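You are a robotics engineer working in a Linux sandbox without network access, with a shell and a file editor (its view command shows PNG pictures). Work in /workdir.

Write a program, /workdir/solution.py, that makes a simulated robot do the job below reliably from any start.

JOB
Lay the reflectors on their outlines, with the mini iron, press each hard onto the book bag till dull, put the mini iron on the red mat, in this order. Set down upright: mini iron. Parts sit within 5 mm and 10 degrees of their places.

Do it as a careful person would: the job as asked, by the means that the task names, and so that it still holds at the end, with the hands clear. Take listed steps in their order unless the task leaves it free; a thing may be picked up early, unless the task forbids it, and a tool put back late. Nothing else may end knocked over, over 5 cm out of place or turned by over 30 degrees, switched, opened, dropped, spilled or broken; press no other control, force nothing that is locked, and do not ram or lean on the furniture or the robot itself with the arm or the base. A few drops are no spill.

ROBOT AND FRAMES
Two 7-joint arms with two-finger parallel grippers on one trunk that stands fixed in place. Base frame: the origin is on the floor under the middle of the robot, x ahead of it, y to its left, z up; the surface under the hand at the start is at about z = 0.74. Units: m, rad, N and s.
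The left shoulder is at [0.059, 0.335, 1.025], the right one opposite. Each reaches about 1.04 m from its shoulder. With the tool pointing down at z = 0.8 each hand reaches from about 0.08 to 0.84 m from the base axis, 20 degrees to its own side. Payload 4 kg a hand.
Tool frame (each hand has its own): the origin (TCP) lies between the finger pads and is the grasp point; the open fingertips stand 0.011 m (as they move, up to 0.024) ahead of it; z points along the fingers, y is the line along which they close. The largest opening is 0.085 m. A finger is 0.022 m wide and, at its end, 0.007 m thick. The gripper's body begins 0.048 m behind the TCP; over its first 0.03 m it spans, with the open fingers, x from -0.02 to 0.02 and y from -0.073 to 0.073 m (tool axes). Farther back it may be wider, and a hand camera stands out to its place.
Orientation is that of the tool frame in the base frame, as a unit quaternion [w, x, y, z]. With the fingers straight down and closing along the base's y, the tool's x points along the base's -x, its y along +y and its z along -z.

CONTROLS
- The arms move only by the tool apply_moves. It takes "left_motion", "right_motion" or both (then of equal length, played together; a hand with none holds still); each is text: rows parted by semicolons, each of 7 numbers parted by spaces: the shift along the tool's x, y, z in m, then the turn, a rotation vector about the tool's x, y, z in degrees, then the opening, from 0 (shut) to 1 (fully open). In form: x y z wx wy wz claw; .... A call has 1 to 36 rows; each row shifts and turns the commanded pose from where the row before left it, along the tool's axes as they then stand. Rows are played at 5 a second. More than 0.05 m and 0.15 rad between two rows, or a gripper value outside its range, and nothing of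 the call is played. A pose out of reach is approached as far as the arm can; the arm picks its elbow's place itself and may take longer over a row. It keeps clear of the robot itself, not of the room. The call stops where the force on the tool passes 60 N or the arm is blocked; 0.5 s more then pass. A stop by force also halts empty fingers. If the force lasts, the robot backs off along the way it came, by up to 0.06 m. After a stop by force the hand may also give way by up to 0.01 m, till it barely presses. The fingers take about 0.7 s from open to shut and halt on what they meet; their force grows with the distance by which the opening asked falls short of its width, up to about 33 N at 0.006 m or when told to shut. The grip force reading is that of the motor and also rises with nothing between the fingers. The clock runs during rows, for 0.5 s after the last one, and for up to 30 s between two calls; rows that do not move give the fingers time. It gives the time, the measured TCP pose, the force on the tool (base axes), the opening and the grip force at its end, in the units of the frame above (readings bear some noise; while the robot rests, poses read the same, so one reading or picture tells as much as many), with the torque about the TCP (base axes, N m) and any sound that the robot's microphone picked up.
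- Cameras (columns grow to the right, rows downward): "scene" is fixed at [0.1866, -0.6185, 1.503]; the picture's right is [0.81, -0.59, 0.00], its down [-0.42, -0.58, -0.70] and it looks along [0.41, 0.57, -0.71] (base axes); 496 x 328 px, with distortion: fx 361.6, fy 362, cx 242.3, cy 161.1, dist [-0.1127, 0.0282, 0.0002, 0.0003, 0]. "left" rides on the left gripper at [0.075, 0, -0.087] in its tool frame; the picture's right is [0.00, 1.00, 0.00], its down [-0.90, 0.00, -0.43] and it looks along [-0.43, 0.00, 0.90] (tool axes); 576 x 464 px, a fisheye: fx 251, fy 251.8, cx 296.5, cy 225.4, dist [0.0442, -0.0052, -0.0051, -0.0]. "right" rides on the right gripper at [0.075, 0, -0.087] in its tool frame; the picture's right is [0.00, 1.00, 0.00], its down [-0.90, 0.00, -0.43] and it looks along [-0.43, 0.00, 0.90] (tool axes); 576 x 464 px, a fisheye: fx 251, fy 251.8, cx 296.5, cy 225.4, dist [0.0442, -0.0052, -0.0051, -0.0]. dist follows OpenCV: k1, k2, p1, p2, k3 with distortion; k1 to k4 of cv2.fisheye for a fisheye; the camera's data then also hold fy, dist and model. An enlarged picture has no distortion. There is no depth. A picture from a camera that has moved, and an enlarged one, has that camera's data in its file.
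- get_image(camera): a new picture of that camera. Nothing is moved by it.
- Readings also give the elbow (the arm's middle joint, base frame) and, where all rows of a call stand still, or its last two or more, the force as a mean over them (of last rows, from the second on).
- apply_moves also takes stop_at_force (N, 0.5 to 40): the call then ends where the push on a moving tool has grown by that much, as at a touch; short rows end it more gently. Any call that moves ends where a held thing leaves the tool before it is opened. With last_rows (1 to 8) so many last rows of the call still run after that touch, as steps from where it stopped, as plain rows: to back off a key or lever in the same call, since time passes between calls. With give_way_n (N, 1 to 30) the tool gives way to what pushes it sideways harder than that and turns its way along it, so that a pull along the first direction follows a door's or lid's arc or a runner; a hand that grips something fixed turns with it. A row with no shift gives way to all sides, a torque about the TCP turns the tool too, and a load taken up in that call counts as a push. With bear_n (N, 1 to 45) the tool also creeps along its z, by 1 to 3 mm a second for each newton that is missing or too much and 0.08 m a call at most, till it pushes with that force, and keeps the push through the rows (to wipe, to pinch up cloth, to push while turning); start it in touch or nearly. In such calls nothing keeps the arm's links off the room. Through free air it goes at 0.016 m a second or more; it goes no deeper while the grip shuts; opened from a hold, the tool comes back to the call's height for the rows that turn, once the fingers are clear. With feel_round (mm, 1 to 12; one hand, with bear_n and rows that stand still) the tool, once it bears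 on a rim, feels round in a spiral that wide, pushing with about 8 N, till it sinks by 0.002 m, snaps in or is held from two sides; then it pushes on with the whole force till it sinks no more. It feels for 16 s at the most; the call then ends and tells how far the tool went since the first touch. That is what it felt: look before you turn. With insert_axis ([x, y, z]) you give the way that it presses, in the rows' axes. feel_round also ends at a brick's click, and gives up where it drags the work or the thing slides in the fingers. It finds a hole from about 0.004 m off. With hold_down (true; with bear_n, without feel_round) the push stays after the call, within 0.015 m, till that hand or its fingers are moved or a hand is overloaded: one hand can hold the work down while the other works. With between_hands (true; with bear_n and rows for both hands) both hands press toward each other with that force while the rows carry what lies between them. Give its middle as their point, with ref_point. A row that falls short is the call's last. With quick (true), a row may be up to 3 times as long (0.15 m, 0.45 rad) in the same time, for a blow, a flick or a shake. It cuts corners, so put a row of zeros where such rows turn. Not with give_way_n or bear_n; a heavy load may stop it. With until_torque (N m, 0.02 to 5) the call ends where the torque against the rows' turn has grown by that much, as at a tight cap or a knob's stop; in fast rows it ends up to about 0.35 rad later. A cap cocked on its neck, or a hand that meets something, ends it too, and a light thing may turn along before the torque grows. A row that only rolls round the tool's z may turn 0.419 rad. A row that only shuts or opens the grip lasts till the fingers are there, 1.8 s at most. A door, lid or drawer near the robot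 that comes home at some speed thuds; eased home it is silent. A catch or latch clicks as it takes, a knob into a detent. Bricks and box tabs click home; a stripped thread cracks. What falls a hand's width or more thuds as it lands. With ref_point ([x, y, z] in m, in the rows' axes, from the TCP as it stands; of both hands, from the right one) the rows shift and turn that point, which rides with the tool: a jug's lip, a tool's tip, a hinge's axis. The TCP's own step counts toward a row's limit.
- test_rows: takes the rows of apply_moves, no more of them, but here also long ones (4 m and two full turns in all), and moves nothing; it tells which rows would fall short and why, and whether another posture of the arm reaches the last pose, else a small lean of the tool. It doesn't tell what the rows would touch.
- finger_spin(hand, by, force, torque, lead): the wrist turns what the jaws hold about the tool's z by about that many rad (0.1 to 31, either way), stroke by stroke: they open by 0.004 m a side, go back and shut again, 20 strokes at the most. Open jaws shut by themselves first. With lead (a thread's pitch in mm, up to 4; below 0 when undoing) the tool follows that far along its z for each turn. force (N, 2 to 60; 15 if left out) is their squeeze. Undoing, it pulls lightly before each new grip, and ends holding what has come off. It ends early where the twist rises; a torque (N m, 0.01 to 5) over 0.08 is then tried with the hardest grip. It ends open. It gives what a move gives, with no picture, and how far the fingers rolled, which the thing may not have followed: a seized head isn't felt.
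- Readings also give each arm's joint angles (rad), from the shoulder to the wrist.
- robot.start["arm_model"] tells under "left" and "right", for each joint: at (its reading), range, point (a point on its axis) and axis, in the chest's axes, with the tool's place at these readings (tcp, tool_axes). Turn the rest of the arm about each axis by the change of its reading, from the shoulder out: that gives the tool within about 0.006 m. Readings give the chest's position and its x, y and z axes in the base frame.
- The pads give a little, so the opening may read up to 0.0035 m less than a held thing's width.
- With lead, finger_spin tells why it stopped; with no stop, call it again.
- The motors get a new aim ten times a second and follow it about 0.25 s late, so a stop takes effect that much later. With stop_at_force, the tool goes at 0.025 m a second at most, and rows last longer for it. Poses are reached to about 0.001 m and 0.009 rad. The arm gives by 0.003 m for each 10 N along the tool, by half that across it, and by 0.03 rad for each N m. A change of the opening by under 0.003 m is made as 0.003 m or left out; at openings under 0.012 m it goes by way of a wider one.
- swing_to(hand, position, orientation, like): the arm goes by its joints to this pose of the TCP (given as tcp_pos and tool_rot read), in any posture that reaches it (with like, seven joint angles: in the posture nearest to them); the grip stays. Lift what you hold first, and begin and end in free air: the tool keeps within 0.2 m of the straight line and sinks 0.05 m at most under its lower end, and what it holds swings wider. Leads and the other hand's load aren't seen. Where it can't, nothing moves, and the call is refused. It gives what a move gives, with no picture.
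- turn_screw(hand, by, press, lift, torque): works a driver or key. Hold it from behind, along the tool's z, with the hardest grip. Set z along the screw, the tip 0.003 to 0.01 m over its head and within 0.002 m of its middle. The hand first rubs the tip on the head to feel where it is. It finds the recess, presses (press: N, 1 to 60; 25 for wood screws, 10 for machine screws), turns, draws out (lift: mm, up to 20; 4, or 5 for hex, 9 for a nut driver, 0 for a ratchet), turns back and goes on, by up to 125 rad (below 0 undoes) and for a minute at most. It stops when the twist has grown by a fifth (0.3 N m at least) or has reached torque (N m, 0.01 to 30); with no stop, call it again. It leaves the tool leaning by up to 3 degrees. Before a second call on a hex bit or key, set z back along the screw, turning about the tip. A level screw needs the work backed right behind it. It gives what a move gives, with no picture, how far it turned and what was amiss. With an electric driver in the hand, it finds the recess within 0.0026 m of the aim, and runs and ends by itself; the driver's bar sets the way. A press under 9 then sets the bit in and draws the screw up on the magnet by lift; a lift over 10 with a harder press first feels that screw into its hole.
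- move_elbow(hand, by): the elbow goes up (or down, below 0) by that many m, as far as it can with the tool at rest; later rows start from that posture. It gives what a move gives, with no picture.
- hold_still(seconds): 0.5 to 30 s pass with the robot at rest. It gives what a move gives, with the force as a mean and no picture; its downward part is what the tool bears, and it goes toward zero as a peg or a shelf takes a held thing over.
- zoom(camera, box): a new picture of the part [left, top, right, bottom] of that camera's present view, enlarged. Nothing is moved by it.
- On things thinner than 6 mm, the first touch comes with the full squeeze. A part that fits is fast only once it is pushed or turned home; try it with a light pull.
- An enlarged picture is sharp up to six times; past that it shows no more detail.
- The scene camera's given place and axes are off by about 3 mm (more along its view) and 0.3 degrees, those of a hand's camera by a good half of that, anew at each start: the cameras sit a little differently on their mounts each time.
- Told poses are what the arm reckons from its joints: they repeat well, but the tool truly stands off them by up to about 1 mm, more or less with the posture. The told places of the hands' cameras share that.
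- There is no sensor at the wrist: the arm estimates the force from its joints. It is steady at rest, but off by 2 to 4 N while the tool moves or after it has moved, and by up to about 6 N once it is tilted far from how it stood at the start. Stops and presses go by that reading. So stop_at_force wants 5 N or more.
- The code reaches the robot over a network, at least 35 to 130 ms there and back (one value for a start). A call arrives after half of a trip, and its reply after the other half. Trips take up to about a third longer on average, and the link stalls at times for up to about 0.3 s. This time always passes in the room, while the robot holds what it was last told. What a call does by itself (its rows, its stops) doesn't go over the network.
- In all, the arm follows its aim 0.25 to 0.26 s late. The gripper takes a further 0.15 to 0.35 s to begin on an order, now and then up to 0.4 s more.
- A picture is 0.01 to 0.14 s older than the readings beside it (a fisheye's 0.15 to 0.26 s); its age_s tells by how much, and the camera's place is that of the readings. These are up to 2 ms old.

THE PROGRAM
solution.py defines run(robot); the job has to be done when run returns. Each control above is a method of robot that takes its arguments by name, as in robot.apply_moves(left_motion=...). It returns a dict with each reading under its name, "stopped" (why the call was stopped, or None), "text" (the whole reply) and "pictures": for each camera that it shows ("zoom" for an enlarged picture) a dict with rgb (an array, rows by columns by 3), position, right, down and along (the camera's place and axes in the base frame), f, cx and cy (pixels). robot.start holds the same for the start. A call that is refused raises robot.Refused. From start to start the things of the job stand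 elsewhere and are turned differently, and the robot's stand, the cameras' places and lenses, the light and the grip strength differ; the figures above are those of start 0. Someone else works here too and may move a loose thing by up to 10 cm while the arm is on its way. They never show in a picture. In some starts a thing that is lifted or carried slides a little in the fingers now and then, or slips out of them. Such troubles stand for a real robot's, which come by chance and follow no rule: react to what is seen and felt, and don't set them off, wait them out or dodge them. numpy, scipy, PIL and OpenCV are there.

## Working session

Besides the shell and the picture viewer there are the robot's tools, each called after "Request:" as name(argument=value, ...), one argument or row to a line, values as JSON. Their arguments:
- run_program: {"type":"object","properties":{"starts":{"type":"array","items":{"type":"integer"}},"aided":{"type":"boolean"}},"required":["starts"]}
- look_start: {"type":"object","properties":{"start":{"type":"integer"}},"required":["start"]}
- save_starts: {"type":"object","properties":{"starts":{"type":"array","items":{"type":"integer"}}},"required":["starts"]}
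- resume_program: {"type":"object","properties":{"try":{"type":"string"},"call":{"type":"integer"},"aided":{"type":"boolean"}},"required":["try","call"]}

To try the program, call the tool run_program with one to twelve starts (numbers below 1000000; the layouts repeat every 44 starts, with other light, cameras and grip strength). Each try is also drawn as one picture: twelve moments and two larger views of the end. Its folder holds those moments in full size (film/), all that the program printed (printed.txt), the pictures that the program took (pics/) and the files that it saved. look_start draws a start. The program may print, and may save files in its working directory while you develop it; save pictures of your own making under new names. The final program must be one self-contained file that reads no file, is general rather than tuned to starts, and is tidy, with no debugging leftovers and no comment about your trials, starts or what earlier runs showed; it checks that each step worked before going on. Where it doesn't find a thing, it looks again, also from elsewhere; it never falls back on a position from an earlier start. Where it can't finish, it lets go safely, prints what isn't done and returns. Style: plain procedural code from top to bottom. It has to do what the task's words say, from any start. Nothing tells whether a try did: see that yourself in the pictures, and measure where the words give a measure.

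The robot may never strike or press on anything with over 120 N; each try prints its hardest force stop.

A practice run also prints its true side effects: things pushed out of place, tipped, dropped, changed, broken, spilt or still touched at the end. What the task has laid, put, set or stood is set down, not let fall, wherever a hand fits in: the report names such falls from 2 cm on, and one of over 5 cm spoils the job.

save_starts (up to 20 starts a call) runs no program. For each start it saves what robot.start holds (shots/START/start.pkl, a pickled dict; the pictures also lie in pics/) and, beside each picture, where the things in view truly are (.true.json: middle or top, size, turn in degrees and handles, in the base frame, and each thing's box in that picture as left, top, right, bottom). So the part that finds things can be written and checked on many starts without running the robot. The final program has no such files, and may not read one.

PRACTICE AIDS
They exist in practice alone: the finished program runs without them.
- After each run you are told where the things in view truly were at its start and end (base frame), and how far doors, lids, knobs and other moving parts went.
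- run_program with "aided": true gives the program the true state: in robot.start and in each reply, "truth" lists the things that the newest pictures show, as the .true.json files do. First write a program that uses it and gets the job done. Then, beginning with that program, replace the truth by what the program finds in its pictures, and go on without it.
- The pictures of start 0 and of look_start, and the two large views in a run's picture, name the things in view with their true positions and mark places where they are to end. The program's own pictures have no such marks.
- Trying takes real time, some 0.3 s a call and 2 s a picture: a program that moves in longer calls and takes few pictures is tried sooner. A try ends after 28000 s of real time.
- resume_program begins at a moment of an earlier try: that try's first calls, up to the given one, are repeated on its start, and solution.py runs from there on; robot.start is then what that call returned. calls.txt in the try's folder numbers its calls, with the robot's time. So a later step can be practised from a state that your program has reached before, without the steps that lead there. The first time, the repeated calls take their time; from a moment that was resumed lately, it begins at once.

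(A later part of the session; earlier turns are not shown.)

```bash
sed -n 421,800p /workdir/solution.py
```

```text
    sole = body["at"][2] - BODY
    return {"at": at_height(sighted_at(view["eye"], handle["at"], sole + HANDLE), sole), "angle": body["angle"]}


def find_mat(picture, near, angle=None):
    """The mat, from its red patch or, where the iron hides part of it, from its last place."""
    guesses = [] if angle is None else [(near, angle)]
    patch = blob(top_view(picture, near, 0.3, 0.002), "red", 0.008)
    if patch:
        guesses.append((patch["at"], patch["angle"]))
    best = None
    for at, way in guesses:
        view = top_view(picture, at, 0.13, 0.0005)
        redness = np.maximum(1 - view["rgb"][..., 1] / view["rgb"][..., 0], 0.25) * (view["rgb"][..., 0] > 30)
        found = fit(view, np.float32(redness), rim("mat"), at, way, 0.012, 0.3)
        if seen_all_round("mat", found["hits"], 0.2) and (best is None or found["match"] > best["match"]):
            best = found
    return best


# ---------------------------------------------------------------- moving

def axes(heading, lean):
    c, s, _ = unit(lean)
    x, z = c * unit(heading) + s * UP, s * unit(heading) - c * UP
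    return np.column_stack([x, np.cross(z, x), z])


def pose(hand):
    w, x, y, z = now[hand + "_tool_rot"]
    return np.array(now[hand + "_tcp_pos"], float), Rotation.from_quat([x, y, z, w]).as_matrix()


def attitude(hand):
    x = pose(hand)[1][:, 0]
    return np.degrees(np.arctan2(x[1], x[0])), np.degrees(np.arcsin(x[2]))


def bearing(hand, point):
    way = point - SHOULDER[hand]
    return np.degrees(np.arctan2(way[1], way[0]))


def overreach(hand, tcp, heading, lean):
    wrist = tcp - 0.3095 * axes(heading, lean)[:, 2]
    return np.linalg.norm(wrist - SHOULDER[hand]) - 0.72


def reaches(hand, tcp, heading, lean):
    return overreach(hand, tcp, heading, lean) < -0.01 and abs(wrap(heading - bearing(hand, tcp))) < 135


def tcp_for(spot, heading, lean, width):
    """Where the TCP is when the fingertips stand level with a spot and have it between their pads."""
    x, _, z = axes(heading, lean).T
    side = 1 if lean >= 0 else -1
    slope = max(np.tan(np.radians(abs(lean))), 0.01)
    lowest_edge = spot - side * min(0.011, 0.0015 / slope - 0.0015 * slope) * unit(heading)
    length = np.sqrt(0.05715 ** 2 - (width / 2 - 0.0049) ** 2) - 0.03204  # the fingers swing forward as they shut
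    return lowest_edge - length * z + side * 0.011 * x


def play(robot, hand, rows, **options):
    """Play rows of shift, turn and opening. True if they ran to their end."""
    for first in range(0, len(rows), 36):
        text = ";".join(" ".join(f"{value:.6f}" for value in (*row[:6], min(row[6] / OPEN, 1)))
                        for row in rows[first:first + 36])
        now.update(robot.apply_moves(**{hand + "_motion": text}, **options))
        if now["stopped"]:
            return False
    return True


def still(openings):
    return [[0, 0, 0, 0, 0, 0, opening] for opening in openings]


def move(robot, hand, target, heading, lean, step=0.04):
    """Go straight to a pose and come to rest, drawing in where the line leaves the arm's reach."""
    start, frame = pose(hand)
    heading0, lean0 = attitude(hand)
    heading0 = bearing(hand, start) + wrap(heading0 - bearing(hand, start))
    heading = bearing(hand, target) + wrap(heading - bearing(hand, target))
    count = int(np.linalg.norm(target - start) / step + np.hypot(heading - heading0, lean - lean0) / 7) + 1
    rows, point = [], start
    for share in np.arange(1, count + 1) / count:
        way = heading0 + share * (heading - heading0), lean0 + share * (lean - lean0)
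        aim = start + share * (target - start)
        aim -= max(overreach(hand, aim, *way), 0) * unit(bearing(hand, aim))
        turn = Rotation.from_matrix(frame.T @ axes(*way)).as_rotvec(degrees=True)
        rows.append([*(frame.T @ (aim - point)), *turn, grip[hand]])
        point, frame = aim, axes(*way)
    return play(robot, hand, rows + still([grip[hand]] * 2))


def shift(robot, hand, by, step=0.015, **options):
    count = int(np.linalg.norm(by) / step) + 1
    return play(robot, hand, [[*(pose(hand)[1].T @ by / count), 0, 0, 0, grip[hand]]] * count, **options)


def touch(robot, hand, height):
    """Go down to a light touch, expected with the TCP at this height. A touch well above that is tried twice."""
    for _ in range(2):
        if shift(robot, hand, (min(height - pose(hand)[0][2], 0) - 0.03) * UP, 0.004, stop_at_force=6):
            return False
        if pose(hand)[0][2] < height + 0.008:
            break
    return True


def bear(robot, hand, force, way, openings):
    """Keep up a push while the fingers go through these openings."""
    grip[hand] = openings[-1]
    axis = pose(hand)[1].T @ way / np.linalg.norm(way)
    return play(robot, hand, still(openings), bear_n=force, insert_axis=axis.tolist())


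def hop(robot, hand, target, heading, lean):
    """Take an empty hand to a pose, over everything on the board."""
    start = pose(hand)[0]
    if start[2] < CLEAR - 0.01:
        move(robot, hand, at_height(start, CLEAR), *attitude(hand))
    if target[2] < CLEAR - 0.01 and not move(robot, hand, at_height(target, CLEAR), heading, lean):
        return False
    return move(robot, hand, target, heading, lean)


def swing_to_rest(robot, hand):
    x, y, z, w = Rotation.from_matrix(axes(INWARD[hand], 0)).as_quat().tolist()
    try:
        now.update(robot.swing_to(hand=hand, position=REST[hand].tolist(), orientation=[w, x, y, z], like=POSTURE))
    except robot.Refused:
        hop(robot, hand, REST[hand], INWARD[hand], 0)


def rest(robot, hand):
    if np.linalg.norm(pose(hand)[0] - REST[hand]) > 0.03 and not hop(robot, hand, REST[hand], INWARD[hand], 0):
        swing_to_rest(robot, hand)


def travel(robot, hand, target, heading, lean, opening=OPEN):
    """Clear the way and bring an empty hand to a pose; if the arm gets stuck, once more from its place of rest."""
    if OTHER[hand] not in held:
        rest(robot, OTHER[hand])
    grip[hand] = opening
    if hop(robot, hand, target, heading, lean):
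        return True
    rest(robot, hand)
    swing_to_rest(robot, hand)
    return hop(robot, hand, target, heading, lean)


# ---------------------------------------------------------------- holding

def hold(hand, thing):
    """Note how a thing sits in a hand."""
    tcp, frame = pose(hand)
    held[hand].update(kind=thing["kind"], offset=frame.T @ (thing["at"] - tcp), turn=thing["angle"] - attitude(hand)[0])


def in_hand(hand):
    tcp, frame = pose(hand)
    return {"kind": held[hand]["kind"], "at": tcp + frame @ held[hand]["offset"],
            "angle": attitude(hand)[0] + held[hand]["turn"]}


def holding(hand):
    return hand in held and -0.0045 < now[hand + "_opening"] - held[hand]["width"] < 0.003


def check_hold(picture, hand):
    """Note where the held thing has slid to in the fingers, if the picture shows it."""
    last, fits = in_hand(hand), []
    top, sinks = (BODY, (0, 0.015, 0.03)) if last["kind"] == "iron" else (0, (0, 0.006))
    for sunk in sinks:
        view = top_view(picture, last["at"] + (top - sunk) * UP, 0.1, 0.0004)
        for slid in (0, -0.007, 0.007):
            at = last["at"] + slid * unit(attitude(hand)[0])
            found = fit(view, without_lines(view), rim(last["kind"]), at, last["angle"], 0.006, 3)
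            fits.append((found["match"] - 20 * sunk - 8 * abs(slid), found))
    found = max(fits, key=lambda pair: pair[0])[1]
    if found["match"] > 0.45:
        angle = last["angle"] if last["kind"] == "dot" else found["angle"]
        hold(hand, dict(last, at=found["at"] - top * UP, angle=angle))


def landing(hand, level):
    """The TCP's height once the hand has come down with its load on a surface."""
    return level + held[hand]["height"]


def carry(robot, hand, point, heading, clearance):
    """Bring the held thing over a point. True if it arrives there in the hand."""
    lean = held[hand]["lean"]
    tcp = at_height(point - axes(heading, lean) @ held[hand]["offset"], landing(hand, point[2]) + clearance)
    rise = tcp[2] - pose(hand)[0][2]
    if not holding(hand) or rise > 0.005 and not shift(robot, hand, rise * UP):
        return False
    return move(robot, hand, tcp, heading, lean, 0.025) and holding(hand)


def let_go(robot, hand, level=TABLE):
    """Set down what the hand holds, open it and lift it clear. False if the thing was gone before."""
    set_down = holding(hand) and touch(robot, hand, landing(hand, level)) and holding(hand)
    thing = held.pop(hand)
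    gap, lift = (0.03, 0.07) if thing["kind"] == "iron" else (0.012, 0.03)
    grip[hand] = thing["width"] + gap
    play(robot, hand, still([thing["width"] + 0.003] * 3 + [grip[hand]] * 2))
    shift(robot, hand, lift * UP)
    return set_down


# ---------------------------------------------------------------- looking round

def learn_cameras(pictures):
    for name, picture in pictures.items():
        cameras[name] = dict(picture, gains=grey_gains(picture["rgb"]))
    for hand in REST:
        tcp, frame = pose(hand)
        cameras[hand].update({axis: frame.T @ pictures[hand][axis] for axis in ("right", "down", "along")},
                             position=frame.T @ (pictures[hand]["position"] - tcp))


def look(robot, hand, centre, radius):
    """An enlarged picture round a point, from a hand's camera."""
    tcp, frame = pose(hand)
    camera, point = cameras[hand], frame.T @ (centre - tcp)
    half = np.clip(camera["f"] * np.arctan(radius / np.linalg.norm(point - camera["position"])), 60, 170)
    middle = np.clip(project(camera, point), half, np.array(camera["rgb"].shape[1::-1]) - half)
    picture = robot.zoom(camera=hand, box=[int(v) for v in (*(middle - half), *(middle + half))])["pictures"]["zoom"]
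    return dict(picture, rgb=picture["rgb"] * camera["gains"])


def look_down(robot, spot):
    """A picture from 0.3 m over a spot, by the free hand that gets there most easily."""
    choices = []
    for hand in (hand for hand in REST if hand not in held):
        for lean in range(5, 36, 5):
            tcp = spot - axes(0, lean) @ [0.041, 0, 0.211]
            strain = lean + 1000 * max(overreach(hand, tcp, 0, lean), 0) + 40 * abs(spot[1] - SHOULDER[hand][1])
            choices.append((strain + 60 * apart(pose(hand)[0], tcp), hand, lean, tcp))
    _, hand, lean, tcp = min(choices, key=lambda choice: choice[0])
    travel(robot, hand, tcp, 0, lean)
    return look(robot, hand, spot, 0.19)


def in_view(spot):
    """True if a hand can look down on this spot."""
    return 0.3 < spot[0] < 0.85 and abs(spot[1]) < 0.7


def spots_round(hint):
    """The hint, then places to look at all over the table, those beside it first."""
    grid = [hint + [x, y, 0] for x in (0, -0.25, 0.15) for y in (0.3, -0.3, 0, 0.6, -0.6) if x or y]
    grid.sort(key=lambda spot: round(abs(spot[1] - hint[1]) + 3 * abs(spot[0] - hint[0]), 3))
    return [hint, *filter(in_view, grid)]


def glimpse(robot, colour, z):
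    """Where the scene camera sees a patch of a colour; if it sees none, the table straight ahead."""
    picture = robot.get_image(camera="scene")["pictures"]["scene"]
    picture = dict(picture, rgb=picture["rgb"] * cameras["scene"]["gains"])
    ahead = np.array([0.6, 0.0, z])
    patch = blob(top_view(picture, ahead, 0.6, 0.004), colour, 0.004)
    return patch["at"] if patch and abs(patch["at"][0] - ahead[0]) < 0.2 else ahead


def seek(robot, finder, colour, hint):
    """Look round until the finder has found its thing from right above it. A patch of its colour leads the way."""
    for spot in spots_round(hint):
        for _ in range(3):
            picture = look_down(robot, spot)
            found = finder(picture, spot)
            if found and apart(found["at"], spot) <= 0.035:
                return found
            lead = found or blob(top_view(picture, spot, 0.25, 0.002), colour, 0.001)
            if not lead or not in_view(lead["at"]) or apart(lead["at"], spot) < 0.02:
                break
            spot = at_height(lead["at"], spot[2])
    return None


def note_spare(picture, spot):
    seen = [dict(part, clutter=clutter(picture, part)) for part in find_reflectors(picture, KINDS, spot, 0.19)]
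    spare[:] = seen + [part for part in spare if abs(part["at"] - spot)[:2].max() > 0.14
                       and all(apart(part["at"], other["at"]) > 0.02 for other in seen)]


def read_bag(picture, spot):
    """Follow the bag and, if the picture is taken from right above it, judge every outline."""
    if not follow_bag(picture, bag_view(picture, spot, 0.19)):
        return None
    if apart(bag["at"], spot) <= 0.035:
        for outline in bag["outlines"]:
            judge(picture, outline)
        note_spare(picture, spot)
    return bag


def check_bag(robot):
    bag["lost"] = not seek(robot, read_bag, "blue", bag["at"])


def sure_of_bag(picture, view, outline):
    """Follow the bag from close to an outline. Failing that, a look from above must have confirmed its place."""
    if follow_bag(picture, view):
        return True
    doubted, outline["doubted"] = outline.get("doubted"), bag["at"]
    return doubted is not None and apart(doubted, bag["at"]) < 0.008


def outlines_that_are(state):
    return [outline for outline in bag["outlines"] if outline["state"] == state]


def to_fill():
    return [outline for outline in outlines_that_are("open") if outline["tries"] < MOST_TRIES and not bag["lost"]]


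def to_press():
    return [outline for outline in outlines_that_are("laid") if outline["presses"] < 4 and not bag["lost"]]


def search(robot, hint=None):
    """Check the bag, then look round until a loose reflector is known for every open outline."""
    check_bag(robot)
    spots = spots_round(bag["at"])[1:]
    if hint is not None and abs(hint - bag["at"])[:2].max() > 0.14:
        spots.insert(0, at_height(hint, bag["at"][2]))
    for spot in spots:
        if any(sum(o["kind"] == kind for o in to_fill()) > sum(p["kind"] == kind for p in spare) for kind in KINDS):
            note_spare(look_down(robot, spot), spot)


def find_bag(robot):
    """Learn the bag's outlines; again from elsewhere if there are more reflectors than outlines."""
    hint = glimpse(robot, "blue", TABLE + 0.025)
    for side in (0, 120, 240):
        if not seek(robot, learn_bag, "blue", hint):
            break
        search(robot)
        if len(spare) <= len(bag["outlines"]):
            break
        hint = bag["at"] + 0.025 * unit(side)
    return bool(bag)


# ---------------------------------------------------------------- laying the reflectors

def pinch_at(thing, pinch):
    """The middle and the heading of a pinch on a reflector."""
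    return thing["at"] + pinch[1] * unit(thing["angle"]), thing["angle"] + pinch[0]


def grip_pose(thing, pinch, lean):
    middle, heading = pinch_at(thing, pinch)
    return tcp_for(middle, heading, lean, pinch[2]), heading


def other_reflectors(part=None):
    filled = [place_of(outline) for outline in bag["outlines"] if outline["state"] != "open"]
    return filled + [other for other in spare if other is not part]


def under_fingers(thing, pinch, points):
    """How many of these points lie where the fingers come down and shut."""
    middle, heading = pinch_at(thing, pinch)
    x, y = abs(turned(points - middle[:2], -heading)).T
    return ((x < 0.008) & (y > pinch[2] / 2) & (y < min(pinch[2] + 0.014, OPEN) / 2 + 0.007)).sum()


def grip_cost(hand, thing, pinch, lean, others):
    tcp, heading = grip_pose(thing, pinch, lean)
    if not reaches(hand, tcp, heading, lean):
        return np.inf
    return HARD * (under_fingers(thing, pinch, others) > 0) + abs(wrap(heading - bearing(hand, tcp))) / 30


def failed_like(hand, middle, heading):
    """How often a grip along this line has failed here; with this very hand and heading it counts twice."""
```

```bash
sed -n 801,1150p /workdir/solution.py
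```

```text
    return sum(2 if other == hand and abs(wrap(way - heading)) < 20 else 1
               for other, at, way in failures if apart(at, middle) < 0.012 and abs(wrap(way - heading, 180)) < 20)


def plan_grip(part, outline):
    """The cost of the best grip, its hand, lean and pinch on the reflector, and its heading to the outline."""
    others = np.vstack([rim_points(other, 0.004) for other in other_reflectors(part)] + [np.zeros(2)])
    place, plans = place_of(outline), []
    for hand, pinch in product(REST, PINCHES[part["kind"]]):
        risk = pinch[3] + 2 * max(under_fingers(part, pinch, part["clutter"]) - 10, 0)
        risk += 40 * failed_like(hand, *pinch_at(part, pinch)) + 5 * apart(pose(hand)[0], part["at"])
        for lean in range(-20, 41, 5):
            cost = risk + abs(lean) + grip_cost(hand, part, pinch, lean, others)
            for spin in range(0, 360, max(PERIOD[part["kind"]], 30)) if cost < np.inf else ():
                end = grip_cost(hand, dict(place, angle=place["angle"] + spin), pinch, lean, others)
                plans.append((cost + end + abs(wrap(spin)) / 40, hand, lean, pinch, pinch[0] + spin))
    return min(plans, default=[np.inf])


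def easiest_job(pairs):
    """The first of these reflectors that has a free grip for its outline, else the least hard one."""
    best, least = None, np.inf
    for part, outline in pairs:
        cost, *plan = plan_grip(part, outline)
        if cost < HARD:
            return part, outline, plan
        if cost < least:
            best, least = (part, outline, plan), cost
    return best


def next_job():
    """A reflector, its outline and a grip: first those astray among the outlines, else by kind, far outlines first."""
    pairs = [(part, outline) for part in spare for outline in to_fill() if part["kind"] == outline["kind"]]
    pairs.sort(key=lambda pair: apart(pair[0]["at"], place_of(pair[1])["at"]))
    astray = [pair for pair in pairs if among_outlines(pair[0]["at"], 0.07)]
    in_turn = sorted(pairs[::-1], key=lambda pair: (KINDS.index(pair[0]["kind"]), apart(pair[0]["at"], bag["at"])))
    return easiest_job(astray) or easiest_job(in_turn)


def find_again(picture, part):
    """A reflector close to where it was. One that lies aslant fits badly from near, so its colour has to do."""
    parts = find_reflectors(picture, [part["kind"]], part["at"], 0.07)
    found = min(parts, key=lambda other: np.linalg.norm(other["at"] - part["at"]), default=None)
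    if found is None or np.linalg.norm(found["at"] - part["at"]) > 0.025:
        return part if coloured(face_colours(picture, part), "grey").mean() > 0.6 else None
    turn = wrap(found["angle"] - part["angle"], PERIOD[part["kind"]])
    return dict(found, angle=part["angle"] + turn) if abs(turn) < 20 else None


def pick_up(robot, hand, part, lean, pinch):
    width = pinch[2]
    tcp, heading = grip_pose(part, pinch, lean)
    if not travel(robot, hand, tcp + 0.03 * UP - 0.01 * unit(heading), heading, lean, width + 0.014):
        return False
    found = find_again(look(robot, hand, part["at"], 0.06), part)
    if found is None:
        return False
    tcp, heading = grip_pose(found, pinch, lean)
    if not (move(robot, hand, tcp + 0.012 * UP, heading, lean) and touch(robot, hand, tcp[2])):
        return False
    openings = width + np.array([14, 14, 10, 10, 6, 6, 2, 2, -2, -7, -7]) / 1000
    for first in (0, 8, 9):  # a finger that nudges the reflector can end the call early
        if bear(robot, hand, 8, -UP, openings[first:]):
            break
    held[hand] = {"lean": lean, "width": width, "height": tcp[2] - found["at"][2]}
    hold(hand, found)
    rise = landing(hand, bag["at"][2]) + LOW + 0.004 - pose(hand)[0][2]
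    return holding(hand) and shift(robot, hand, rise * UP, 0.005) and holding(hand)


def clear_corner(start, end):
    """Of the two ways between two points that run along and across the bag, the corner of the freer one."""
    def crowding(corner):
        path = np.vstack([np.linspace(start, corner, 15), np.linspace(corner, end, 15)])
        return sum(max(depth_on(other, path).max() + 0.025, 0) for other in other_reflectors())

    leg = unit(bag["angle"]) * ((end - start) @ unit(bag["angle"]))
    return min((start + leg, end - leg), key=crowding)


def bring(robot, hand, outline, turn):
    """Carry the held reflector low, past the others, and line it up over its outline. Back if the bag has gone."""
    place, first_heading = place_of(outline), attitude(hand)[0]
    start, heading = at_height(in_hand(hand)["at"], place["at"][2]), place["angle"] + turn
    short = place["at"] - 0.025 * unit(heading)
    corner = clear_corner(start, short)
    if not (carry(robot, hand, corner, heading, LOW) and carry(robot, hand, short, heading, LOW)):
        return False
    picture = look(robot, hand, place["at"], 0.13)
    check_hold(picture, hand)
    if not sure_of_bag(picture, bag_view(picture, place["at"], 0.15, in_hand(hand)), outline):
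        carry(robot, hand, corner, heading, LOW)
        carry(robot, hand, start, first_heading, LOW)
        return False
    place = place_of(outline)
    heading += wrap(place["angle"] - heading - held[hand]["turn"], PERIOD[place["kind"]])
    return carry(robot, hand, place["at"], heading, LOW)


def lay(robot, part, outline, plan):
    hand, lean, pinch, turn = plan
    outline["tries"] += 1
    spare[:] = [other for other in spare if other is not part]
    arrived = pick_up(robot, hand, part, lean, pinch) and bring(robot, hand, outline, turn)
    if hand in held and let_go(robot, hand, bag["at"][2] if arrived else TABLE) and arrived:
        heading = attitude(hand)[0]
        grip[hand] = OPEN
        move(robot, hand, at_height(pose(hand)[0] - 0.045 * unit(heading), CLEAR), heading, lean)
        picture = look(robot, hand, place_of(outline)["at"], 0.1)
        if follow_bag(picture, bag_view(picture, place_of(outline)["at"], 0.15)):
            judge(picture, outline)
    if outline["state"] == "open":
        failures.append((hand, *pinch_at(part, pinch)))
        search(robot, pose(hand)[0])


def lay_reflectors(robot):
    """Fill the open outlines, until a look at the whole bag shows none that can still be filled."""
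    while True:
        if not next_job():
            search(robot)
        job = next_job()
        if not job:
            break
        lay(robot, *job)
    for outline in to_fill():
        outline["tries"] = MOST_TRIES


# ---------------------------------------------------------------- the iron

def iron_tcp(sole, heading, lean):
    """The fingers flank the handle and stand on the iron's body, well behind its slider."""
    return tcp_for(sole + BODY * UP + 0.004 * unit(heading), heading, lean, HANDLE_WIDTH)


def iron_turns(hand, outline, lean, turn):
    """The angles to an outline at which the sole covers its reflector, each with a cost for what else it covers."""
    place, found = place_of(outline), []
    others = np.vstack([face_points(place_of(o))[::5] for o in bag["outlines"] if o is not outline] + [np.zeros(2)])
    for way in range(0, 360, 15):
        angle = place["angle"] + way
        sole = place["at"] - AHEAD * unit(angle)
        covers = depth_in("iron", turned(SHAPES[place["kind"]], -way) + [AHEAD, 0]).min() > 0.003
        if covers and reaches(hand, iron_tcp(sole, angle - turn, lean), angle - turn, lean):
            shared = (depth_on({"kind": "iron", "at": sole, "angle": angle}, others) > -0.003).sum()
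            found.append((way, 5 * shared + abs(wrap(angle - turn - bearing(hand, sole)))))
    return found


def plan_iron():
    """The hand, its lean and its turn on the handle with which it reaches the iron and the most reflectors."""
    hand, plans = "right" if mat["at"][1] < bag["at"][1] else "left", []
    for lean in range(15, 36, 5):
        for turn in (0, 180):
            heading = iron["angle"] - turn
            if reaches(hand, iron_tcp(iron["at"], heading, lean), heading, lean):
                missed = sum(not iron_turns(hand, outline, lean, turn) for outline in outlines_that_are("laid"))
                plans.append((100 * missed + lean + turn / 6, hand, lean, turn))
    return min(plans)[1:] if plans else None


def grip_handle(robot, hand, height):
    """Bring the fingertips down on the body of the standing iron, and shut them on its handle."""
    grip[hand] = 0.042
    play(robot, hand, still([grip[hand]] * 2))
    touch(robot, hand, height)
    grip[hand] = HANDLE_WIDTH - 0.007
    play(robot, hand, still([grip[hand]] * 4))


def grasp_iron(robot):
    found = seek(robot, find_iron, "teal", iron["at"])
    iron.update(found or {})
    plan = found and plan_iron()
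    if not plan:
        return
    hand, lean, turn = plan
    heading = iron["angle"] - turn
    if not travel(robot, hand, iron_tcp(iron["at"], heading, lean) + 0.07 * UP, heading, lean, 0.06):
        return
    found = find_iron(look(robot, hand, iron["at"] + BODY * UP, 0.09), iron["at"])
    if not found or apart(found["at"], iron["at"]) > 0.02 or abs(wrap(found["angle"] - iron["angle"])) > 20:
        return
    heading = found["angle"] - turn
    tcp = iron_tcp(found["at"], heading, lean)
    if move(robot, hand, tcp + 0.06 * UP, heading, lean) and shift(robot, hand, -0.045 * UP, 0.005, stop_at_force=10):
        grip_handle(robot, hand, tcp[2])
        held[hand] = {"lean": lean, "width": HANDLE_WIDTH, "height": tcp[2] - found["at"][2]}
        sole = pose(hand)[0][2] - held[hand]["height"]
        hold(hand, dict(found, kind="iron", at=at_height(found["at"], sole)))
        if holding(hand):
            mat.setdefault("top", sole)  # felt, and so truer than what the pictures give
            shift(robot, hand, CARRY * UP)


def take_iron(robot):
    """The hand that holds the iron, taking it up first if none does. None if that fails."""
    for _ in range(4):
        for hand in [hand for hand in held if not holding(hand)]:
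            iron["at"] = at_height(in_hand(hand)["at"], mat["at"][2])
            let_go(robot, hand)
        if held:
            break
        grasp_iron(robot)
    return next((hand for hand in held if holding(hand)), None)


def carry_iron(robot, hand, sole, angle):
    """Carry the iron at one height over what lies under it. The step between mat and bag is taken beside the mat."""
    levels = [(mat if apart(point, mat["at"]) < 0.06 else bag)["top"] for point in (in_hand(hand)["at"], sole)]
    beside = mat["at"] + 0.08 * (bag["at"] - mat["at"]) / apart(bag["at"], mat["at"]) - MIDDLE * unit(angle)
    stops = [at_height(beside, level) for level in levels if levels[0] != levels[1]] + [at_height(sole, levels[1])]
    return all(carry(robot, hand, stop, angle - held[hand]["turn"], CARRY) for stop in stops)


def over_outline(robot, hand, outline, way):
    place = place_of(outline)
    angle = place["angle"] + way
    return carry_iron(robot, hand, place["at"] - AHEAD * unit(angle), angle)


def press(robot, hand, outline, way):
    """Press one reflector, harder and longer if it has been pressed before. False if the work needs a new look."""
    if not over_outline(robot, hand, outline, way):
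        return False
    picture = look(robot, hand, place_of(outline)["at"], 0.17)
    check_hold(picture, hand)
    if not sure_of_bag(picture, bag_view(picture, bag["at"], 0.19), outline):
        return False
    height = landing(hand, bag["at"][2] + THICK)
    if not (over_outline(robot, hand, outline, way) and touch(robot, hand, height) and holding(hand)):
        return False
    if pose(hand)[0][2] > height + 0.01:
        grip_handle(robot, hand, height)
    bag["top"] = pose(hand)[0][2] - held[hand]["height"]
    down = -UP - 0.2 * unit(bearing(hand, pose(hand)[0]))  # the arm gives outward under load, which would drag the iron
    for force in (44, 44) if outline["presses"] else (35,):
        bear(robot, hand, force, down, [grip[hand]] * 36)
    outline["presses"] += 1
    return shift(robot, hand, -0.045 * down) and over_outline(robot, hand, outline, way)


def over_mat(robot, hand):
    easiest = bearing(hand, mat["at"]) + held[hand]["turn"]
    angle = easiest + wrap(mat["angle"] - easiest, 180)
    return carry_iron(robot, hand, mat["at"] - MIDDLE * unit(angle), angle)


def next_press(hand, todo):
    """Which of these outlines the held iron gets to most easily, and at what angle to it. None if it reaches none."""
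    last, choices = in_hand(hand), []
    for index, outline in enumerate(todo):
        place = place_of(outline)
        for way, cost in iron_turns(hand, outline, held[hand]["lean"], held[hand]["turn"]):
            cost += 1000 * apart(place["at"], last["at"]) + abs(wrap(place["angle"] + way - last["angle"])) / 2
            choices.append((cost, index, way))
    return min(choices)[1:] if choices else None


def press_reflectors(robot):
    """Press what is laid and look at the result, until all is dull or a reflector has left its outline."""
    for _ in range(10):
        todo = to_press()
        hand = take_iron(robot) if todo and not to_fill() else None
        if hand is None:
            return
        rest(robot, OTHER[hand])
        while todo:
            choice = next_press(hand, todo)
            if not choice:
                put_iron_back(robot)
                break
            index, way = choice
            if not press(robot, hand, todo.pop(index), way):
                break
        hand = take_iron(robot)
        if hand:
            over_mat(robot, hand)
        check_bag(robot)


def iron_on_mat(robot):
    iron_seen = seek(robot, find_iron, "teal", mat["at"])
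    mat_seen = find_mat(look_down(robot, mat["at"]), mat["at"], mat["angle"]) or seek(robot, find_mat, "red", mat["at"])
    iron.update(iron_seen or {})
    mat.update(mat_seen or {})
    miss = apart(iron["at"] + MIDDLE * unit(iron["angle"]), mat["at"])
    return bool(iron_seen and mat_seen) and miss < 0.0045 and abs(wrap(iron["angle"] - mat["angle"], 180)) < 7


def put_iron_back(robot):
    if not held and iron_on_mat(robot):
        return True
    for _ in range(4):
        hand = take_iron(robot)
        if hand is None:
            break
        if over_mat(robot, hand):
            picture = look(robot, hand, mat["at"], 0.17)
            check_hold(picture, hand)
            mat.update(find_mat(picture, mat["at"], mat["angle"]) or {})
            if over_mat(robot, hand) and let_go(robot, hand, mat["top"]) and iron_on_mat(robot):
                return True
    return False


# ---------------------------------------------------------------- the job

def do_job(robot):
    """Returns what is left undone."""
    for hand in ("right", "left"):
        swing_to_rest(robot, hand)
    if not find_bag(robot):
        return ["the bag's outlines were not found, so nothing is done"]
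    undone = []
    for _ in range(4):
        lay_reflectors(robot)
        if not mat:
            mat.update(seek(robot, find_mat, "red", glimpse(robot, "red", TABLE + 0.014)) or {})
            iron.update(mat)
        if not mat:
            undone = ["the red mat was not found, so the iron was not used"]
            break
        press_reflectors(robot)
        undone = [] if put_iron_back(robot) else ["the iron is not known to stand in the middle of the red mat"]
        if not (bag["lost"] or to_fill() or to_press()):
            break
    undone += ["the bag was lost from sight"] if bag["lost"] else []
    undone += [f"a {o['kind']} is not in its outline" for o in outlines_that_are("open")]
    undone += [f"a {o['kind']} is pressed on off its outline" for o in outlines_that_are("dull") if o["bare"]]
    return undone + [f"a {o['kind']} is not pressed dull" for o in outlines_that_are("laid")]


def run(robot):
    for state in (now, cameras, bag, spare, failures, iron, mat, held):
        state.clear()
    now.update(robot.start)
    grip.update(left=OPEN, right=OPEN)
    learn_cameras(robot.start["pictures"])
    try:
        undone = do_job(robot)
    except robot.Refused as refusal:
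        undone = [f"the job was broken off when a call was refused ({refusal})"]
    for hand in list(held):
        let_go(robot, hand)
    for hand in REST:
        rest(robot, hand)
    print("Not done: " + "; ".join(undone) if undone else "All reflectors are pressed on, and the iron is on its mat.")
```

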